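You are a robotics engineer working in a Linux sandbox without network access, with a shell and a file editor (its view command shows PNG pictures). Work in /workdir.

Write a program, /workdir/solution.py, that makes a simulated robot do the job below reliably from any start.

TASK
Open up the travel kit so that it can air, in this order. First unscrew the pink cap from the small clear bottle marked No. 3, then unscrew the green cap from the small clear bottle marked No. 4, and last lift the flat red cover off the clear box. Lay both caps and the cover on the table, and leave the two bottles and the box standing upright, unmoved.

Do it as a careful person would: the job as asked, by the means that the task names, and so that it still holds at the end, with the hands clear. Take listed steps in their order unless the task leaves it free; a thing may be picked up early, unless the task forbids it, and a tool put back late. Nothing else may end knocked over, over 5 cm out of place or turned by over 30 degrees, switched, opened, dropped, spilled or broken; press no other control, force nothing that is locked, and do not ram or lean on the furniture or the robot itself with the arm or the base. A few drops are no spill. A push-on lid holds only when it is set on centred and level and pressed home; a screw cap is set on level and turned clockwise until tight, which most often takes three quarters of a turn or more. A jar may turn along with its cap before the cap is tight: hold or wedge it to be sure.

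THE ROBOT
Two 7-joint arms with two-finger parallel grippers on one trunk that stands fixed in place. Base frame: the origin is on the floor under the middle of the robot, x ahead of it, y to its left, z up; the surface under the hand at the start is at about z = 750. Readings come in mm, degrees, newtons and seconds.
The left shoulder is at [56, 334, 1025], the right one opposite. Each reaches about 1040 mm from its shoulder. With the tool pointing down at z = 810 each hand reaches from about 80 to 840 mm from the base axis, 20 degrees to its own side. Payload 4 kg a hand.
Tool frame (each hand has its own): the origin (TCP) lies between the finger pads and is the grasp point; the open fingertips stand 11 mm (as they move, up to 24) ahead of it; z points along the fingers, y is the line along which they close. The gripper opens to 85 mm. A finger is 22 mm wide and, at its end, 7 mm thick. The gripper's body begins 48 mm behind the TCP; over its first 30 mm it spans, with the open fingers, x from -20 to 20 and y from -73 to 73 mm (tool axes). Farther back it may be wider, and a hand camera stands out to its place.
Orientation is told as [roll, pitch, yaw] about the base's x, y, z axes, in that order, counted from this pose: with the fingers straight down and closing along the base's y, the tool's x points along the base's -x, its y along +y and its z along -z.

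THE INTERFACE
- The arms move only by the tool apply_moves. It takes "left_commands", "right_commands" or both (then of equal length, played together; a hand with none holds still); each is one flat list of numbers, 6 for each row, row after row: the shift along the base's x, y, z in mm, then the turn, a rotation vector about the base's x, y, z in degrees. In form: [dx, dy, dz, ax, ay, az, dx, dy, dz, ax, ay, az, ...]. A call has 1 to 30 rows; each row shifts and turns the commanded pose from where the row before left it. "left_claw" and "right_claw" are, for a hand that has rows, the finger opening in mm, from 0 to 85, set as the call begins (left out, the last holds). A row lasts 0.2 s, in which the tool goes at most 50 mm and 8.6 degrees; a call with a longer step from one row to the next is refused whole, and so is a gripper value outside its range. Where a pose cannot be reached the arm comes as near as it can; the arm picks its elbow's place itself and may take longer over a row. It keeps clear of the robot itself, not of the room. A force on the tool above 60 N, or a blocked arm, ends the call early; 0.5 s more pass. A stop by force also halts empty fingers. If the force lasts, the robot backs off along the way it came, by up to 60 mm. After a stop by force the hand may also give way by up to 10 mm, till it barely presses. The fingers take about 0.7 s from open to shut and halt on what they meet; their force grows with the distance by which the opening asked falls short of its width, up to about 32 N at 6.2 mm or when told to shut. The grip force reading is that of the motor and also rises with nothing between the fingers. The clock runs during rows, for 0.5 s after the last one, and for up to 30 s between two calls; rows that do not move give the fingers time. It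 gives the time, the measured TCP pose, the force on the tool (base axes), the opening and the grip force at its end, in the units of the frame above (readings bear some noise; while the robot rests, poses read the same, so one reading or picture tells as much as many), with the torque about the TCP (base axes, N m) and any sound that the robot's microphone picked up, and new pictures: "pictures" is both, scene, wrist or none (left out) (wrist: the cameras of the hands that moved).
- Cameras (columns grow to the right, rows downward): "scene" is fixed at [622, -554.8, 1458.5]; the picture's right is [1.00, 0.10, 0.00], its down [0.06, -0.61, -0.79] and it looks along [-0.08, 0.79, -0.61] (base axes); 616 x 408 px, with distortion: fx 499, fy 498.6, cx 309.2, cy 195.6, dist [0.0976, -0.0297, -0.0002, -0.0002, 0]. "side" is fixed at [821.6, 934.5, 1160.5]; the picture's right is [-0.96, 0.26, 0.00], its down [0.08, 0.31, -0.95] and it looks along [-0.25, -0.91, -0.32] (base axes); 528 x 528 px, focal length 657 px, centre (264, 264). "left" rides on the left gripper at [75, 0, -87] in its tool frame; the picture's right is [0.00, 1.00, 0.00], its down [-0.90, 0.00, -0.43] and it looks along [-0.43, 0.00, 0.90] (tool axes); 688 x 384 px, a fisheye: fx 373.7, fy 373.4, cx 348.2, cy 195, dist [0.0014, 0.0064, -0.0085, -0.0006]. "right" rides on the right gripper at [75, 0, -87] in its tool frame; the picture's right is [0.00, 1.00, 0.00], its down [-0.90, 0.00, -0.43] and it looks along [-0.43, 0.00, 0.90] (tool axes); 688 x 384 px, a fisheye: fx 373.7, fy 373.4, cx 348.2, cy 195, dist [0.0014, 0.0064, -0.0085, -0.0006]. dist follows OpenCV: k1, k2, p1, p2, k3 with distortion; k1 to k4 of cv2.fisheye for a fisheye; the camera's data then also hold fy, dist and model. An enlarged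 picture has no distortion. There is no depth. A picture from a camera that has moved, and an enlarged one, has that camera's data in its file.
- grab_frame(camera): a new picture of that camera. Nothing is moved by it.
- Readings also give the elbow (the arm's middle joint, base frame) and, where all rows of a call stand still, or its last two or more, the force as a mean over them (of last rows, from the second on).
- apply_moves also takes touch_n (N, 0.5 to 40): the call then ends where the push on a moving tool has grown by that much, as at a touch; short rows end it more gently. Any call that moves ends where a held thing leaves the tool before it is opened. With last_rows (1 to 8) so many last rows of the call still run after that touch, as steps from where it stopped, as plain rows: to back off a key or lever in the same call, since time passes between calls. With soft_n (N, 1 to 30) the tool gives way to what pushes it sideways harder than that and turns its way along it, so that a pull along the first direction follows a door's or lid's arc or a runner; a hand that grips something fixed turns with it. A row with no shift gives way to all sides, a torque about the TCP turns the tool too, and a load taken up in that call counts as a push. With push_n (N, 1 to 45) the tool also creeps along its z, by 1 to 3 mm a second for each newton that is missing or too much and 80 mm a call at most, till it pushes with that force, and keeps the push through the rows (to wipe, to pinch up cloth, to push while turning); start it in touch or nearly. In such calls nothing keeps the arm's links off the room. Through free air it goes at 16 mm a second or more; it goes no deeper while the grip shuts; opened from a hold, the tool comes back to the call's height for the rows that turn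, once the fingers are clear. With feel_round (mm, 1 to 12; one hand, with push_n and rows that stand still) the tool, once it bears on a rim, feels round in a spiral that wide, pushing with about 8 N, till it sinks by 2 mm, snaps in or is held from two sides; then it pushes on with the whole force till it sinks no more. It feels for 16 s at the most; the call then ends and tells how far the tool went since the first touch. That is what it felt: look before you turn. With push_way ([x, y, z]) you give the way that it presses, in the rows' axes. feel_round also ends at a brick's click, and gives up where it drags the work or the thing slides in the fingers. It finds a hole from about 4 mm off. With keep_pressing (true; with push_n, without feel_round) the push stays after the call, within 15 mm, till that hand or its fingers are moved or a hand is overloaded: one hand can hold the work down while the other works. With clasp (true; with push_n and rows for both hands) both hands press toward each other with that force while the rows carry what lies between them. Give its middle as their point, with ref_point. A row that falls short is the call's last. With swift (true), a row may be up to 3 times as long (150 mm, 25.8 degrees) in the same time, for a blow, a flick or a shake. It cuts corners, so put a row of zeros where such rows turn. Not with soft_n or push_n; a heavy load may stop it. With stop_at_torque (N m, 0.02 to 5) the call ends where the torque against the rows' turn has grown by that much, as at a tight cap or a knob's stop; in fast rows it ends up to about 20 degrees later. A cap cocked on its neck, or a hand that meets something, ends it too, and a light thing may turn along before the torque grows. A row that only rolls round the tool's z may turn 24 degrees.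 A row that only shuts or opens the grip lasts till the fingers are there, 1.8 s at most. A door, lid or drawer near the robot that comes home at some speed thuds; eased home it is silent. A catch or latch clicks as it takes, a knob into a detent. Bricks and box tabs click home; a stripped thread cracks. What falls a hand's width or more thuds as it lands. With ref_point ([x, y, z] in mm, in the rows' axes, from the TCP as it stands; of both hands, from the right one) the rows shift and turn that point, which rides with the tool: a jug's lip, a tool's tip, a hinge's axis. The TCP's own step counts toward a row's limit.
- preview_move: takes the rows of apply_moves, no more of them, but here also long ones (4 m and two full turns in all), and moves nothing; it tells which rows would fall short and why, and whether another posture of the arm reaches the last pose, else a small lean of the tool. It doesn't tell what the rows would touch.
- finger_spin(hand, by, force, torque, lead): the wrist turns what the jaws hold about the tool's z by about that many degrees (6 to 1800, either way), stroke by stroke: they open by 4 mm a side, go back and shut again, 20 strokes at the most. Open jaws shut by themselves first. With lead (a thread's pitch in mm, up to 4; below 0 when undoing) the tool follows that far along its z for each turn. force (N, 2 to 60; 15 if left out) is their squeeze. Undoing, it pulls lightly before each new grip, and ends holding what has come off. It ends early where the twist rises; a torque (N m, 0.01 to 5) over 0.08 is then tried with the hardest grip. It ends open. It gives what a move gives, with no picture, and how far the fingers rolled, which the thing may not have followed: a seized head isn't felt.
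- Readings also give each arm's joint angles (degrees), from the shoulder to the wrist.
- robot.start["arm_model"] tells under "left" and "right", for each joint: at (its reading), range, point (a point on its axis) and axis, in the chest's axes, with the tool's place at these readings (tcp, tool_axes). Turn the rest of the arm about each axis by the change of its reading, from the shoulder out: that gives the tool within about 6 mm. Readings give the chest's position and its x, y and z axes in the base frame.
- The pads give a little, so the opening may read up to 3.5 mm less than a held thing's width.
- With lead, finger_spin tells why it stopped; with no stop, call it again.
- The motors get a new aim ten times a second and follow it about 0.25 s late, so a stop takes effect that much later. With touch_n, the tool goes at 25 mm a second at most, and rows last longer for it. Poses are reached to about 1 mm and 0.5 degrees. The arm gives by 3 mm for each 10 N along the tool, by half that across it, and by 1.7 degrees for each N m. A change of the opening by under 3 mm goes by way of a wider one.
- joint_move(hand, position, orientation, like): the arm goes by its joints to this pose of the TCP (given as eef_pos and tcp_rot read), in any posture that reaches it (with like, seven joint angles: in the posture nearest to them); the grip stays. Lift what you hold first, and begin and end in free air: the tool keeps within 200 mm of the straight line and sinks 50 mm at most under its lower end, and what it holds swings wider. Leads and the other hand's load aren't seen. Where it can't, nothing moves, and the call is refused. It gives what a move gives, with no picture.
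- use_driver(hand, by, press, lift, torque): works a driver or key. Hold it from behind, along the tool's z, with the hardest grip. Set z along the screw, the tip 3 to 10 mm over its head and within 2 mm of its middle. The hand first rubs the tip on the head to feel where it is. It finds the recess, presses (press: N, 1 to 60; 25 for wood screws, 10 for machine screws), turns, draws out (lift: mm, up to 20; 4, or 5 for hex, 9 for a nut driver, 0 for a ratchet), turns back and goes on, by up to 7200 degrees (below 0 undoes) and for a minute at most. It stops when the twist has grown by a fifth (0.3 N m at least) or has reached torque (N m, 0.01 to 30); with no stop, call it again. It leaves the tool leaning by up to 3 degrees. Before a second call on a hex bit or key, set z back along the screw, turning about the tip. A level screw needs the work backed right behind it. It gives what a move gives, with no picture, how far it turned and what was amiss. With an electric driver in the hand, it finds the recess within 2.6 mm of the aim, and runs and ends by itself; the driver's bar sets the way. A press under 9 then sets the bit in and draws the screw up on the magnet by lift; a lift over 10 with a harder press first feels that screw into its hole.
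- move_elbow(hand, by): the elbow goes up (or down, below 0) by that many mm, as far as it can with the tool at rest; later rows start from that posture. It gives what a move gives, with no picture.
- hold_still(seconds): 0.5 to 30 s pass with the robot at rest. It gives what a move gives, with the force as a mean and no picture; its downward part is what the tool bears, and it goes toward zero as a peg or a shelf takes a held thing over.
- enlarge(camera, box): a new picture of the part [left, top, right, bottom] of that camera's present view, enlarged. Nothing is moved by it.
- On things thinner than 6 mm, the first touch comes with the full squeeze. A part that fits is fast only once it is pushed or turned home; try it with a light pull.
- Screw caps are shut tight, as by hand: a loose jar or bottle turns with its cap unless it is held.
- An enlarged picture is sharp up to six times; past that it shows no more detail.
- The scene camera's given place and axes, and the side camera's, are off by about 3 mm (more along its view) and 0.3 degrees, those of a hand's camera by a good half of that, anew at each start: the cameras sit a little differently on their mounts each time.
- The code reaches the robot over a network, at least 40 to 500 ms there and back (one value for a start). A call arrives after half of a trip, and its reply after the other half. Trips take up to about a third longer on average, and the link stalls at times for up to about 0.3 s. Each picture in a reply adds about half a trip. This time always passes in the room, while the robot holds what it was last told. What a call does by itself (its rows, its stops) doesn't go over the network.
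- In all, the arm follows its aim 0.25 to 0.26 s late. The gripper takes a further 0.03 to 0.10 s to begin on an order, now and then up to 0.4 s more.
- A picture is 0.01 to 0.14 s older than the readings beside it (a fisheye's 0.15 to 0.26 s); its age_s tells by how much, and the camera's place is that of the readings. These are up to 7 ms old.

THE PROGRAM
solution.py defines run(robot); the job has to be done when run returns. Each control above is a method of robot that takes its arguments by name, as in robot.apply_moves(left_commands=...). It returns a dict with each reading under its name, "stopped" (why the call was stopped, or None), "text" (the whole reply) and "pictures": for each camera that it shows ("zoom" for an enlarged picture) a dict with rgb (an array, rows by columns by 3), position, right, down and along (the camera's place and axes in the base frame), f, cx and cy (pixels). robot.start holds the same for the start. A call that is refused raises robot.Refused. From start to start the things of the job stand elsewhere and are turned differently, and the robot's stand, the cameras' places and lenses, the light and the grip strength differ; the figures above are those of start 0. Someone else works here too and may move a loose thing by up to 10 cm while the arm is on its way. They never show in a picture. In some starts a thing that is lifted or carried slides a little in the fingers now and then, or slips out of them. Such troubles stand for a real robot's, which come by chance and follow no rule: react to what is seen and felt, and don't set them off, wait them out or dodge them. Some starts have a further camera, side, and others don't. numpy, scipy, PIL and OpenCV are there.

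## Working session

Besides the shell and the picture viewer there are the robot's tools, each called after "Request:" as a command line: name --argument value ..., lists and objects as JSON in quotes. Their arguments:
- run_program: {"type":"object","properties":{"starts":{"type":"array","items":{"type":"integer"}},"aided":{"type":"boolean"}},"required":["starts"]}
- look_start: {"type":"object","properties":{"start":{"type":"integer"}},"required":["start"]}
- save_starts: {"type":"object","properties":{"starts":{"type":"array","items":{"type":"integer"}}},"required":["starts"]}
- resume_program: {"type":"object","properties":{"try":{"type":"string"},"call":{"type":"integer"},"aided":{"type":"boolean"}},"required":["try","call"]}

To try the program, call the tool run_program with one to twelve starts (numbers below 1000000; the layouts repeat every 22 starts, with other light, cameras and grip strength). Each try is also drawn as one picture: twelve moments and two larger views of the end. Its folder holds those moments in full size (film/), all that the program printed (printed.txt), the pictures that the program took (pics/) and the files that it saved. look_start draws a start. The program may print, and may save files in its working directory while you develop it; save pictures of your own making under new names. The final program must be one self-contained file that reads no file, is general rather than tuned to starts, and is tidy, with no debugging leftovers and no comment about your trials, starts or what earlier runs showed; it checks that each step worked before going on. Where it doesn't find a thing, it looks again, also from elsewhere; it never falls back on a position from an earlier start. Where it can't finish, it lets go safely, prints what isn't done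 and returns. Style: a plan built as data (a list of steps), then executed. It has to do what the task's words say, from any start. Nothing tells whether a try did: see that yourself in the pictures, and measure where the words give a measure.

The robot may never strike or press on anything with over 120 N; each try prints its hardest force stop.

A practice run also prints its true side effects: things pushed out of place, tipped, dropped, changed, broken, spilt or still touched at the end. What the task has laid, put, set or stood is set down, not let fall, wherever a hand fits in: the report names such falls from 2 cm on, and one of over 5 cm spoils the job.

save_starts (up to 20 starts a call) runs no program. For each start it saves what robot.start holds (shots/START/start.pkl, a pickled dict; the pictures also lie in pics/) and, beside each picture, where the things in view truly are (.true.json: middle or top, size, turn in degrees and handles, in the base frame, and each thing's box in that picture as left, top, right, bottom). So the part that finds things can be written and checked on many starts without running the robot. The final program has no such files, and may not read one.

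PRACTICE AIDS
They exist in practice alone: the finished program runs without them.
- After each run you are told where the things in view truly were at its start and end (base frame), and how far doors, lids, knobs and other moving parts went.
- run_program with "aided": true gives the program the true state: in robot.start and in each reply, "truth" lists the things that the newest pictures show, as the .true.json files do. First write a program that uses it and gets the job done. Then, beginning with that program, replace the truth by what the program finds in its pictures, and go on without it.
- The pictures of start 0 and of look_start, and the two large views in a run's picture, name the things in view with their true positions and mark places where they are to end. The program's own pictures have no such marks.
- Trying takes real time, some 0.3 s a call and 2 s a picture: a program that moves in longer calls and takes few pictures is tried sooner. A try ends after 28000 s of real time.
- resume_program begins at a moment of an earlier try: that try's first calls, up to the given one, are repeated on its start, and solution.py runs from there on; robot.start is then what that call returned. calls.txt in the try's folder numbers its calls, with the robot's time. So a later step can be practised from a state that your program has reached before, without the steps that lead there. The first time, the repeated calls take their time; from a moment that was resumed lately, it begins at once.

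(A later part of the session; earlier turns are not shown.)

View /workdir/m0.png

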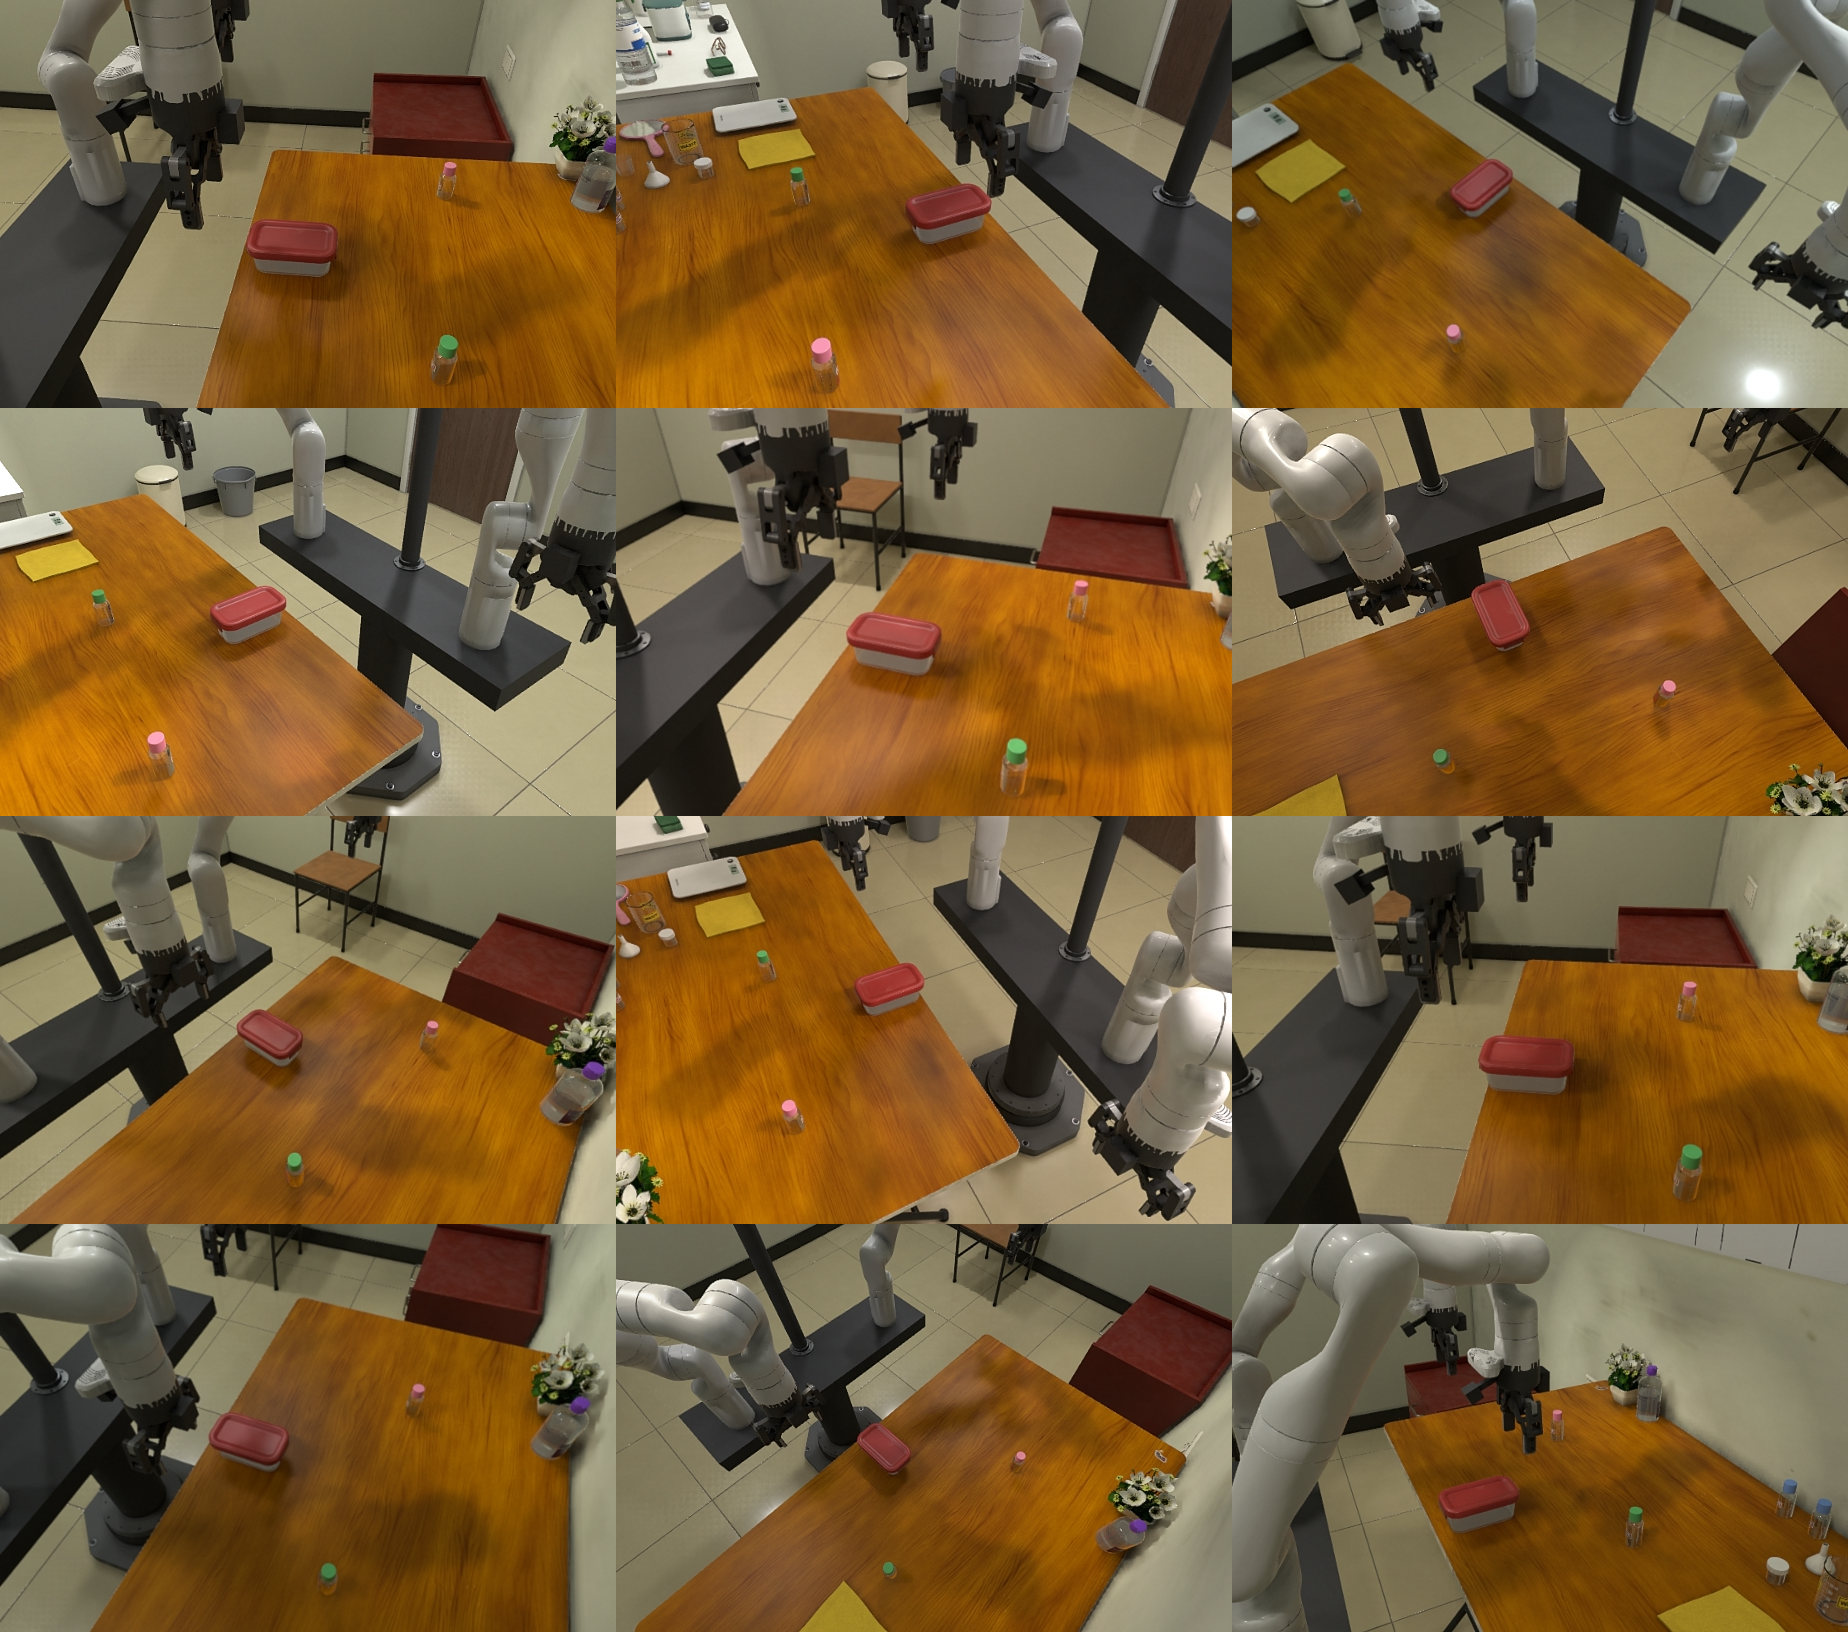

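View /workdir/m1.png

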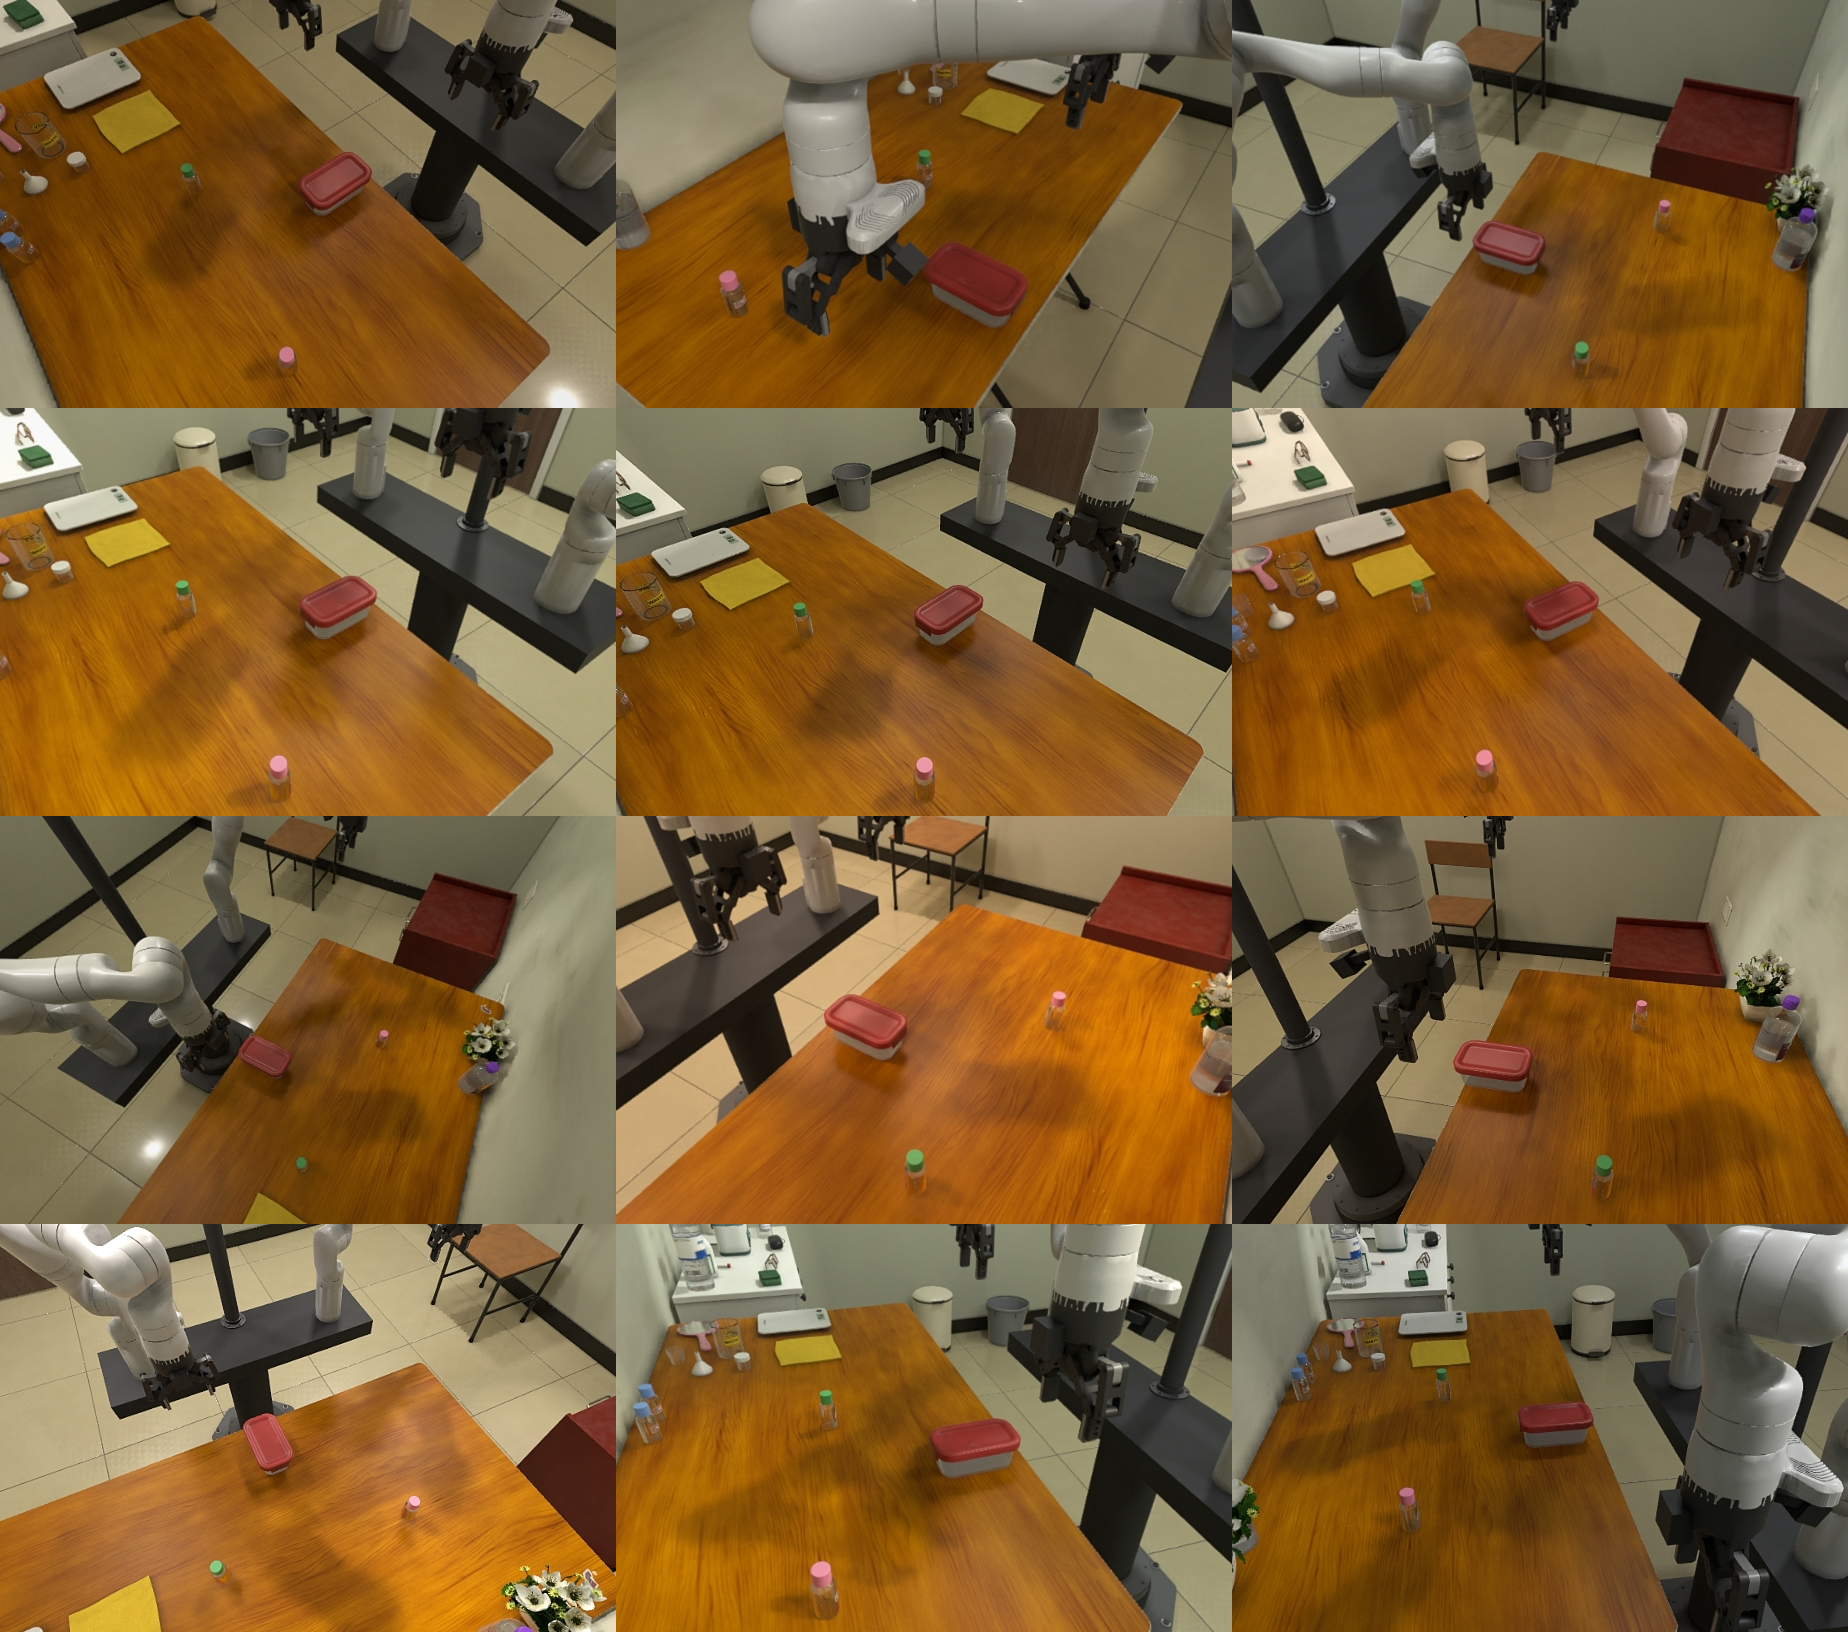

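```bash
cd /workdir; cat > solution.py <<'E'
import numpy as np, cv2
from scipy.spatial.transform import Rotation as Rot
R0=np.diag([-1.,1,-1])
def run(robot):
    st={'r':robot.start}
    def pose(h):
        r=st['r']; return np.array(r[h+'_eef_pos']), Rot.from_euler('xyz',r[h+'_tcp_rot'],degrees=True)
    def go(h,p,rpy,**kw):
        p0,q0=pose(h); q=Rot.from_euler('xyz',rpy,degrees=True)
        d=np.array(p)-p0; w=(q*q0.inv()).as_rotvec(degrees=True)
        n=int(max(np.linalg.norm(d)/40,np.linalg.norm(w)/8,1))+1
        rows=list(np.r_[d/n,w/n])*n
        st['r']=robot.apply_moves(**{h+'_commands':[float(x) for x in rows]},**kw)
        print(st['r']['text']); return st['r']
    print(robot.start['truth'])
    r=go('left',[520,142,900],[0,0,0],pictures='both')
    r=go('left',[600,142,880],[0,0,0],pictures='wrist')
    r=go('left',[520,280,860],[-55,0,0],pictures='wrist')
    r=go('left',[400,280,860],[-55,0,30],pictures='wrist')
    r=go('left',[640,280,860],[-55,0,-45],pictures='wrist')
    r=go('left',[520,280,1000],[0,0,0])
    robot.enlarge(camera='side',box=[255,260,395,400])
    robot.enlarge(camera='side',box=[45,410,145,520])
    robot.enlarge(camera='scene',box=[240,200,350,290])
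    r=go('left',[800,392,900],[0,0,0],pictures='wrist')
    print(robot.preview_move(left_commands=[100,0,-80,0,0,0])['text'])
    print(robot.preview_move(right_commands=[390,490,-310,70,0,0]))
E
```

```text
(no output)
```

Request:
run_program --starts '[0]' --aided true

```text
start 0: the program ran to its end; ended at 23 s after 12 calls; force stops 0; side effects: none; picture: runs/003_start0/film.png
truly, at the start (base frame, mm): travel bottle middle [840.0, 392.0, 790.0], turned -90.0 degrees; travel bottle middle [780.0, -78.0, 790.0], turned -90.0 degrees; travel box middle [520.0, 142.0, 780.0], turned 0.0 degrees; lid middle [520.0, 142.0, 809.0], turned 0.0 degrees; travel bottle cap middle [780.0, -78.0, 823.0], turned -90.0 degrees
truly, at the end (base frame, mm): travel bottle middle [840.0, 392.0, 790.0], turned -90.0 degrees; travel bottle middle [780.0, -78.0, 790.0], turned -90.0 degrees; travel box middle [520.0, 142.0, 780.0], turned 0.0 degrees; travel bottle cap middle [840.0, 392.0, 823.0], turned -90.0 degrees; lid middle [520.0, 142.0, 809.0], turned 0.0 degrees; lens solution bottle cap middle [1145.0, 390.0, 902.0], turned 94.0 degrees; lens solution bottle flip lid middle [1145.0, 389.0, 913.0], turned to -0.0 degrees (shut 0.0, open 150.0); lens solution bottle middle [1145.0, 390.0, 828.0], turned 94.0 degrees; artificial flower pot middle [1123.0, 486.0, 848.0], turned -90.0 degrees; travel bottle cap middle [780.0, -78.0, 823.0], turned -90.0 degrees
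truly, parts that move: lens solution bottle flip lid turns from 0 (shut) to 150 (open) degrees: -0 at the start, -0 to -0 on the way, -0 at the end
ght_ft_torque: [0.0, -0.02, 0.02]
right_width: 85.3
right_grasp_force: 0.0
right_joint angles: [15.3, 21.2, -23.9, 72.8, 8.4, 87.6, 141.9]
right_elbow: [205.3, -293.9, 1417.7]
left joints allow a turn about the tool's z of: [0.0, -350.0]
chest position: [-0.0, 0.1, 1024.7]
chest axes: [[1.0, 0.0, 0.0], [0.0, 1.0, 0.0], [0.0, 0.0, 1.0]]
left hand would fall short: row 1 (row 1: joint 7 at its end (1 is at the shoulder); short by 124.0 mm and 0.0 degrees; no clear posture reaches the last pose from here; it does with the tool turned by [0.0, -30.0, 0.0] degrees about the base axes)
{'stopped': None, 'text': 'right hand would fall short: row 1 (row 1: joint 4 at its end (1 is at the shoulder); short by 226.0 mm and 22.0 degrees; no clear posture reaches the last pose from here)', 'right hand would fall short': 'row 1 (row 1: joint 4 at its end (1 is at the shoulder); short by 226.0 mm and 22.0 degrees; no clear posture reaches the last pose from here)', 'truth': [{'name': 'travel bottle', 'centre': [840.0, 392.0, 790.0], 'size': [34.0, 34.0, 80.0], 'yaw': -90.0, 'tilt': 0, 'foot_top_z': [750.0, 829.0]}, {'name': 'travel bottle', 'centre': [780.0, -78.0, 790.0], 'size': [34.0, 34.0, 80.0], 'yaw': -90.0, 'tilt': 0, 'foot_top_z': [750.0, 829.0]}, {'name': 'travel box', 'centre': [520.0, 142.0, 780.0], 'size': [162.0, 90.0, 61.0], 'yaw': 0.0, 'tilt': 0, 'foot_top_z': [750.0, 811.0]}, {'name': 'travel bottle cap', 'centre': [840.0, 392.0, 823.0], 'size': [26.0, 26.0, 22.0], 'yaw': -90.0, 'tilt': 0, 'foot_top_z': [812.0, 835.0]}, {'name': 'lid', 'centre': [520.0, 142.0, 809.0], 'size': [170.0, 98.0, 17.0], 'yaw': 0.0, 'tilt': 0, 'foot_top_z':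 [801.0, 818.0]}, {'name': 'lens solution bottle cap', 'centre': [1145.0, 390.0, 902.0], 'size': [28.0, 28.0, 18.0], 'yaw': 94.0, 'tilt': 0, 'foot_top_z': [893.0, 910.0]}, {'name': 'lens solution bottle flip lid', 'centre': [1145.0, 389.0, 913.0], 'moves': 'turns', 'axis': [-0.95, -0.33, 0.0], 'pivot': [1141.0, 403.0, 911.0], 'now': -0.0, 'shut_open': [0.0, 150.0]}, {'name': 'lens solution bottle', 'centre': [1145.0, 390.0, 828.0], 'size': [67.0, 67.0, 157.0], 'yaw': 94.0, 'tilt': 0, 'foot_top_z': [750.0, 907.0]}, {'name': 'artificial flower pot', 'centre': [1123.0, 486.0, 848.0], 'size': [180.0, 140.0, 196.0], 'yaw': -90.0, 'tilt': 0, 'foot_top_z': [750.0, 946.0]}, {'name': 'travel bottle cap', 'centre': [780.0, -78.0, 823.0], 'size': [26.0, 26.0, 22.0], 'yaw': -90.0, 'tilt': 0, 'foot_top_z': [812.0, 835.0]}], 'pictures': {}}
```

```bash
cd /workdir; ls runs/003_start0 runs/003_start0/pics; grep -v truth runs/003_start0/printed.txt | grep -E "^left|stop|short" | cut -c1-200; cat runs/003_start0/calls.txt
```

```text
runs/003_start0:
calls.txt
film
film.png
pics
printed.txt
solution.py

runs/003_start0/pics:
000_left.json
000_left.png
000_right.json
000_right.png
000_scene.json
000_scene.png
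000_side.json
000_side.png
001_left.json
001_left.png
001_scene.json
001_scene.png
002_left.json
002_left.png
003_left.json
003_left.png
004_left.json
004_left.png
006_left.json
006_left.png
009_zoom.json
009_zoom.png
010_zoom.json
010_zoom.png
011_zoom.json
011_zoom.png
012_left.json
012_left.png
left_eef_pos: [518.6, 140.5, 898.8]
left_tcp_rot: [0.1, 0.1, 0.0]
left_contact_force: [-0.2, 0.1, -0.2]
left_ft_torque: [-0.02, -0.01, 0.0]
left_width: 85.2
left_grasp_force: 0.0
left_joint angles: [-13.5, 54.8, -72.6, 87.5, 53.1, 77.4, 115.9]
left_elbow: [388.0, 421.0, 1273.3]
left joints allow a turn about the tool's z of: [70.0, -360.0]
left_eef_pos: [600.7, 143.4, 878.9]
left_tcp_rot: [0.0, 0.3, -0.1]
left_contact_force: [-0.5, -1.0, 0.1]
left_ft_torque: [0.01, 0.01, -0.01]
left_width: 85.2
left_grasp_force: 0.1
left_joint angles: [-9.2, 62.0, -69.4, 71.0, 56.4, 82.0, 125.9]
left_elbow: [421.7, 399.2, 1227.0]
left joints allow a turn about the tool's z of: [50.0, -360.0]
left_eef_pos: [520.7, 280.5, 862.8]
left_tcp_rot: [-55.1, -0.2, 0.4]
left_contact_force: [-0.4, 0.0, -1.2]
left_ft_torque: [-0.03, 0.0, 0.01]
left_width: 85.2
left_grasp_force: 0.1
left_joint angles: [-60.9, 91.6, -92.4, 93.6, 42.2, 65.0, 157.7]
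left_elbow: [255.9, 705.3, 1016.7]
left joints allow a turn about the tool's z of: [30.0, -360.0]
left_eef_pos: [399.4, 281.0, 858.5]
left_tcp_rot: [-54.9, 0.0, 30.1]
left_contact_force: [0.6, -0.4, 0.8]
left_ft_torque: [0.06, 0.02, 0.08]
left_width: 85.2
left_grasp_force: 0.0
left_joint angles: [-84.3, 74.6, -75.7, 138.0, 64.9, 15.9, 118.9]
left_elbow: [90.8, 733.1, 1142.5]
left joints allow a turn about the tool's z of: [70.0, -360.0]
left_eef_pos: [587.1, 278.0, 860.1]
left_tcp_rot: [-55.2, 0.1, -28.4]
left_contact_force: [0.5, -0.2, -0.7]
left_ft_torque: [0.04, 0.02, 0.03]
left_width: 85.2
left_grasp_force: 0.1
left_joint angles: [-28.1, 103.5, -131.6, 47.8, 70.1, 117.3, 175.2]
left_elbow: [416.0, 536.3, 929.9]
left hand out of reach, approached as far as the arm can: row 8 (row 8: joint 6, 7 at its end (1 is at the shoulder); short by 5.0 mm and 2.0 degrees)
left joints allow a turn about the tool's z of: [0.0, -360.0]
left_eef_pos: [520.3, 280.9, 1000.1]
left_tcp_rot: [0.3, -0.2, 0.1]
left_contact_force: [0.9, -0.1, -0.6]
left_ft_torque: [-0.02, -0.01, -0.03]
left_width: 85.2
left_grasp_force: 0.0
left_joint angles: [-33.6, 58.4, -98.1, 84.4, 59.1, 99.9, 124.1]
left_elbow: [351.2, 538.0, 1250.1]
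left joints allow a turn about the tool's z of: [60.0, -350.0]
left_eef_pos: [760.6, 377.4, 913.7]
left_tcp_rot: [-0.2, 0.0, -0.1]
left_contact_force: [-0.3, -0.1, -0.1]
left_ft_torque: [0.0, -0.03, -0.03]
left_width: 85.2
left_grasp_force: 0.1
left_joint angles: [-8.3, 76.5, -104.6, 12.9, 101.0, 106.3, 175.4]
left_elbow: [464.5, 399.9, 1129.2]
left hand out of reach, approached as far as the arm can: row 8 (row 8: joint 7 at its end (1 is at the shoulder); short by 43.0 mm and 0.0 degrees)
left joints allow a turn about the tool's z of: [0.0, -350.0]
left hand would fall short: row 1 (row 1: joint 7 at its end (1 is at the shoulder); short by 124.0 mm and 0.0 degrees; no clear posture reaches the last pose from here; it does with the tool turned b
1 2.4 s apply_moves
2 4.4 s apply_moves
3 7.1 s apply_moves
4 9.3 s apply_moves
5 12.6 s apply_moves
6 15.4 s apply_moves
7 15.9 s enlarge
8 16.7 s enlarge
9 17.4 s enlarge
10 21.6 s apply_moves
11 22.4 s preview_move
12 22.9 s preview_move
```

View /workdir/runs/003_start0/film.png

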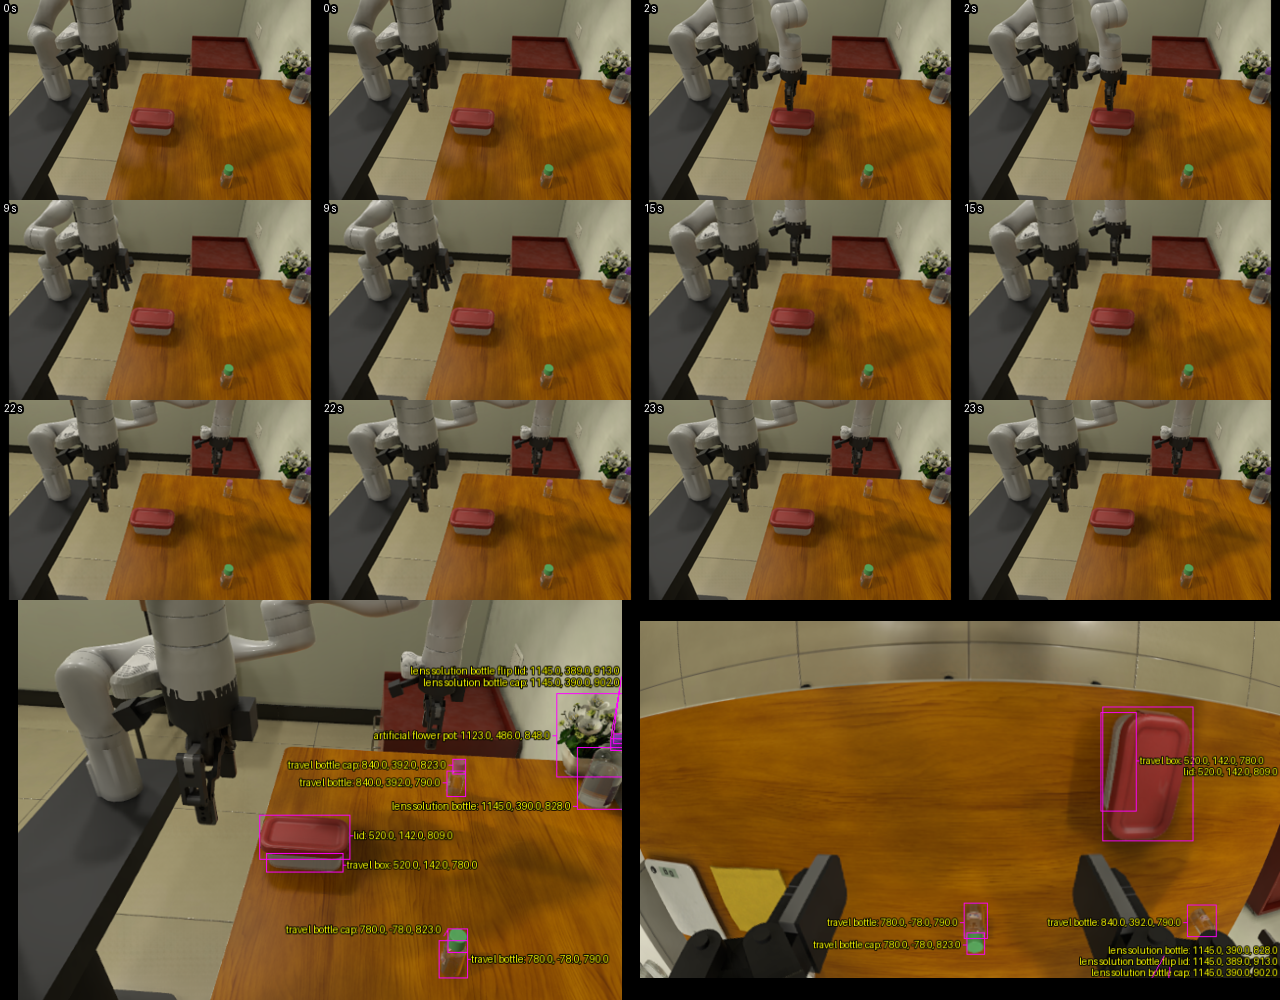

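```bash
cd /workdir; cat > mont.py <<'E'
import sys
from PIL import Image, ImageDraw
out=sys.argv[1]; cols=int(sys.argv[2]); fs=sys.argv[3:]
ims=[Image.open(f).convert('RGB') for f in fs]
w=max(i.width for i in ims); h=max(i.height for i in ims)
M=Image.new('RGB',(w*cols,h*((len(ims)+cols-1)//cols)))
for j,(i,f) in enumerate(zip(ims,fs)):
    ImageDraw.Draw(i).text((3,3),f.split('/')[-1],fill=(0,255,255))
    M.paste(i,(w*(j%cols),h*(j//cols)))
if M.width>2000: M=M.resize((2000,M.height*2000//M.width),Image.LANCZOS)
M.save(out)
E
P=runs/003_start0/pics; python3 mont.py m0.png 2 $P/001_left.png $P/002_left.png $P/003_left.png $P/004_left.png $P/006_left.png $P/012_left.png;  python3 mont.py m1.png 3 $P/009_zoom.png $P/010_zoom.png $P/011_zoom.png; cat $P/009_zoom.json
```

```text
{"position": [821.6, 934.5, 1160.5], "right": [-0.9643, 0.2646, 0.0], "down": [0.084, 0.3062, -0.9483], "along": [-0.251, -0.9144, -0.3175], "f": 2476.6, "cx": 33.9, "cy": 15.1, "age_s": 0.069}
```

View /workdir/m0.png

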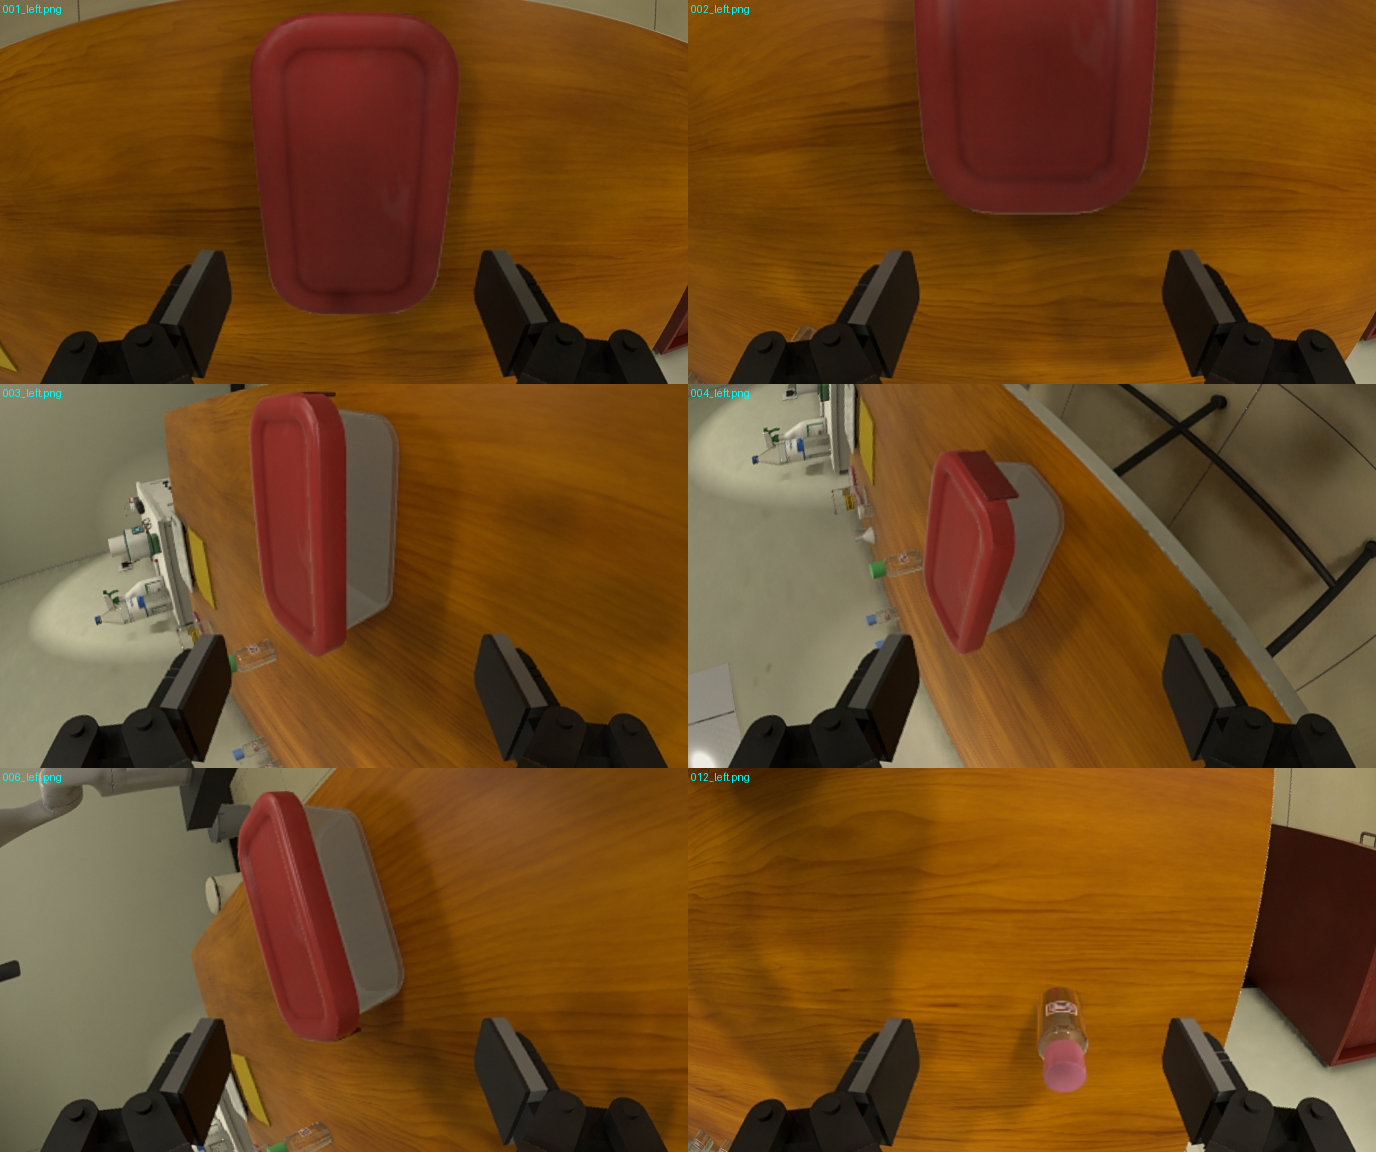

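View /workdir/m1.png

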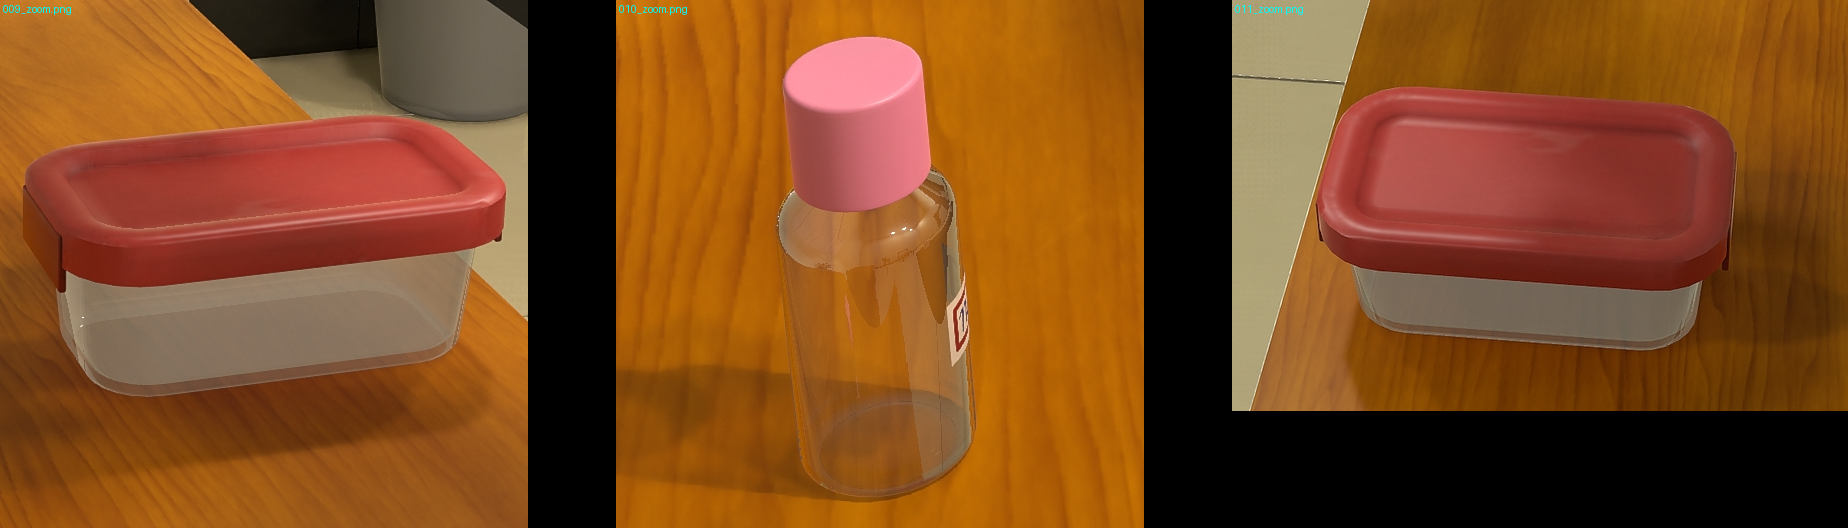

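```bash
cd /workdir; cat > dev.py <<'E'
import numpy as np, cv2
from scipy.spatial.transform import Rotation as Rot
R0=np.diag([-1.,1,-1])
def Rz(a): return Rot.from_euler('z',a,degrees=True).as_matrix()
def Ry(a): return Rot.from_euler('y',a,degrees=True).as_matrix()
def Rx(a): return Rot.from_euler('x',a,degrees=True).as_matrix()
def aim(az,tilt,flip=True):
    return Rz(az)@Ry(-tilt)@R0@(Rz(180) if flip else np.eye(3))
def rpy(R): return [float(v) for v in Rot.from_matrix(R@R0).as_euler('xyz',degrees=True)]
class Arm:
    def __init__(s,m,chest):
        s.q0=np.array(m['at']); s.lo,s.hi=np.array(m['range']).T
        s.P=np.array(m['point'])+chest; s.A=np.array(m['axis']); s.A/=np.linalg.norm(s.A,axis=1)[:,None]
        s.tcp=np.array(m['tcp'])+chest; s.T=np.array(m['tool_axes']).T
    def fk(s,q):
        R=np.eye(3); t=np.zeros(3); P=[];A=[]
        for p,a,d in zip(s.P,s.A,np.radians(np.array(q)-s.q0)):
            P.append(R@p+t); A.append(R@a)
            K=np.array([[0,-a[2],a[1]],[a[2],0,-a[0]],[-a[1],a[0],0]])
            Q=np.eye(3)+np.sin(d)*K+(1-np.cos(d))*K@K
            t=t+R@(p-Q@p); R=R@Q
        return R@s.tcp+t,R@s.T,np.array(P),np.array(A)
    def ik(s,p,R,q,n=80,margin=3):
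        q=np.array(q,float)
        for i in range(n):
            p1,R1,P,A=s.fk(q)
            e=np.r_[(p-p1)/300,cv2.Rodrigues(R@R1.T)[0].ravel()]
            if np.abs(e).max()<5e-4: break
            J=np.r_[np.cross(A,p1-P).T/300,A.T]
            d=J.T@np.linalg.solve(J@J.T+2e-3*np.eye(6),e)
            d*=min(1,0.3/np.abs(d).max())
            q=np.clip(q+np.degrees(d),s.lo+margin,s.hi-margin)
        return q,np.linalg.norm(e)*300
class Bot:
    def __init__(s,robot):
        s.robot=robot; s.r=robot.start; s.cmd={}
        if 'arm_model' in robot.start:
            s.arm={h:Arm(robot.start['arm_model'][h],np.array(robot.start['chest position'])) for h in('left','right')}
    def pose(s,h):
        return np.array(s.r[h+'_eef_pos']), Rot.from_euler('xyz',s.r[h+'_tcp_rot'],degrees=True).as_matrix()@R0
    def show(s,tag,hs=('left','right')):
        r=s.r
        for h in hs:
            print(tag,'t',r['t'],h[0],r[h+'_eef_pos'],r[h+'_tcp_rot'],'F',r[h+'_contact_force'],'T',r[h+'_ft_torque'],'w',r[h+'_width'],r[h+'_grasp_force'],'q',[int(v) for v in r[h+'_joint angles']])
        ex=[l for l in r['text'].split('\n') if not any(l.startswith(k) for k in('t:','left_','right_','chest','left joints','right joints','truth'))]
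        if ex or r['stopped']: print('    !!',r['stopped'],ex)
    def rows(s,h,p,R,step,n=None):
        p0,Q=s.pose(h)
        d=np.array(p)-p0; w=Rot.from_matrix((Q if R is None else R)@Q.T).as_rotvec(degrees=True)
        if n is None: return int(max(np.linalg.norm(d)/step,np.linalg.norm(w)/8))+1
        return [float(x) for x in np.r_[d/n,w/n]]*n
    def go(s,h,p,R=None,step=40,claw=None,tag='go',wait=0,**kw):
        n=min(30-wait,s.rows(h,p,R,step))
        if claw is not None: kw[h+'_claw']=claw
        s.r=s.robot.apply_moves(**{h+'_commands':s.rows(h,p,R,step,n)+[0.]*6*wait},**kw); s.show(tag,[h]); return s.r
    def by(s,h,d,w=(0,0,0),n=1,claw=None,tag='by',wait=0,**kw):
        if claw is not None: kw[h+'_claw']=claw
        s.r=s.robot.apply_moves(**{h+'_commands':[float(x)/n for x in list(d)+list(w)]*n+[0.]*6*wait},**kw); s.show(tag,[h]); return s.r
    def both(s,dl,dr,n=1,tag='both',wl=(0,0,0),wr=(0,0,0),wait=0,**kw):
        s.r=s.robot.apply_moves(left_commands=[float(x)/n for x in list(dl)+list(wl)]*n+[0.]*6*wait,right_commands=[float(x)/n for x in list(dr)+list(wr)]*n+[0.]*6*wait,**kw); s.show(tag); return s.r
    def jm(s,h,p,R,like=None,tag='jm'):
        kw={} if like is None else {'like':[float(v) for v in like]}
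        s.r=s.robot.joint_move(hand=h,position=[float(v) for v in p],orientation=rpy(R),**kw); s.show(tag,[h]); return s.r
    def truth(s,cam='scene',names=('travel','lid')):
        r=s.robot.grab_frame(camera=cam)
        for t in r.get('truth',[]):
            if t['name'].startswith(names): print('    T',t['name'],t['centre'],t.get('yaw'),t.get('tilt'))
        return r
E
cat > mk.sh <<'E'
#!/bin/bash
cat dev.py $1 > solution.py
E
chmod +x mk.sh
cat > e2.py <<'E'
def run(robot):
    b=Bot(robot)
    robot.enlarge(camera='scene',box=[60,20,290,250])
    b.go('left',[520,142,870],R0,claw=0)
    b.go('left',[520,142,870],R0)
    for x,y in [(520,142),(520,160),(520,164),(520,168),(520,172),(520,176),(520,182),(520,190),(560,142),(575,142),(582,142),(590,142),(600,142)]:
        b.go('left',[x,y,848],R0,tag='   ')
        b.by('left',[0,0,-24],n=24,touch_n=2,tag='TOUCH')
        b.by('left',[0,0,12],tag='   ')
    b.go('left',[650,250,800],R0,tag='   ') if 0 else None
    b.go('left',[650,200,850],R0,tag='   ')
    b.go('left',[650,200,785],R0,tag='   ')
    b.by('left',[0,0,-24],n=24,touch_n=2,tag='TOUCH table')
    b.by('left',[0,0,12],tag='   ')
    b.truth()
E
./mk.sh e2.py
```

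```text
(no output)
```

Request:
run_program --starts '[0]' --aided true

```text
start 0: the program ran to its end; ended at 87 s after 47 calls; force stops 0; side effects: none; picture: runs/004_start0/film.png
truly, at the start (base frame, mm): travel bottle middle [840.0, 392.0, 790.0], turned -90.0 degrees; travel bottle middle [780.0, -78.0, 790.0], turned -90.0 degrees; travel box middle [520.0, 142.0, 780.0], turned 0.0 degrees; lid middle [520.0, 142.0, 809.0], turned 0.0 degrees; travel bottle cap middle [780.0, -78.0, 823.0], turned -90.0 degrees
truly, at the end (base frame, mm): travel bottle middle [840.0, 392.0, 790.0], turned -90.0 degrees; travel bottle middle [780.0, -78.0, 790.0], turned -90.0 degrees; travel box middle [520.0, 142.0, 780.0], turned 0.0 degrees; lid middle [520.0, 142.0, 809.0], turned 0.0 degrees; travel bottle cap middle [840.0, 392.0, 823.0], turned -90.0 degrees; travel bottle cap middle [780.0, -78.0, 823.0], turned -90.0 degrees
41.7] [0.0, -0.1, -0.1] F [0.4, -0.4, 1.3] T [0.0, -0.02, -0.01] w 0.0 26.0 q [-8, 61, -63, 76, 54, 74, 124]
    !! stopped in row 9 (left hand): the force on the tool changed by as much as was asked; the commanded pose now lies on the row's line, as far along as the tool got ["stopped in row 9 (left hand): the force on the tool changed by as much as was asked; the commanded pose now lies on the row's line, as far along as the tool got"]
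    t 73.5 l [590.0, 140.1, 854.7] [0.0, -0.2, -0.1] F [-0.6, -0.6, 0.3] T [0.01, 0.04, 0.04] w 0.0 25.6 q [-8, 60, -63, 75, 53, 75, 124]
    t 74.7 l [599.4, 142.2, 846.9] [0.1, 0.0, 0.0] F [0.2, -0.5, 0.4] T [0.01, -0.03, 0.02] w 0.0 25.6 q [-8, 61, -63, 73, 54, 75, 126]
TOUCH t 77.5 l [599.3, 143.0, 841.6] [0.1, 0.0, 0.0] F [-0.2, 0.2, 1.7] T [0.0, -0.02, -0.02] w 0.0 25.5 q [-8, 62, -62, 74, 54, 75, 125]
    !! stopped in row 9 (left hand): the force on the tool changed by as much as was asked; the commanded pose now lies on the row's line, as far along as the tool got ["stopped in row 9 (left hand): the force on the tool changed by as much as was asked; the commanded pose now lies on the row's line, as far along as the tool got"]
    t 78.7 l [599.2, 143.0, 854.6] [0.1, 0.0, 0.0] F [-0.9, -0.6, 0.4] T [-0.01, 0.02, -0.02] w 0.0 26.1 q [-8, 61, -63, 73, 53, 76, 126]
    t 80.1 l [650.6, 200.6, 848.8] [-0.1, 0.2, 0.0] F [0.2, -0.3, -0.6] T [0.0, 0.0, 0.0] w 0.0 26.2 q [-11, 64, -62, 64, 54, 79, 137]
    t 81.5 l [650.2, 198.1, 786.0] [0.1, 0.0, 0.0] F [-0.5, -0.4, 0.4] T [0.0, 0.01, -0.03] w 0.0 26.3 q [-11, 68, -60, 67, 57, 73, 134]
TOUCH table t 85.1 l [650.6, 198.7, 773.9] [0.1, 0.0, 0.0] F [0.3, -0.3, -0.9] T [0.04, 0.02, 0.0] w 0.0 25.5 q [-11, 69, -59, 67, 58, 72, 134]
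    !! stopped in row 13 (left hand): the force on the tool changed by as much as was asked; the commanded pose now lies on the row's line, as far along as the tool got ["stopped in row 13 (left hand): the force on the tool changed by as much as was asked; the commanded pose now lies on the row's line, as far along as the tool got"]
    t 86.3 l [649.3, 199.9, 785.5] [0.1, 0.0, 0.0] F [0.3, 0.1, -0.4] T [0.0, 0.0, 0.0] w 0.0 25.7 q [-11, 68, -59, 67, 57, 72, 134]
    T travel bottle [840.0, 392.0, 790.0] -90.0 0
    T travel bottle [780.0, -78.0, 790.0] -90.0 0
    T travel box [520.0, 142.0, 780.0] 0.0 0
    T lid [520.0, 142.0, 809.0] 0.0 0
    T travel bottle cap [840.0, 392.0, 823.0] -90.0 0
    T travel bottle cap [780.0, -78.0, 823.0] -90.0 0
```

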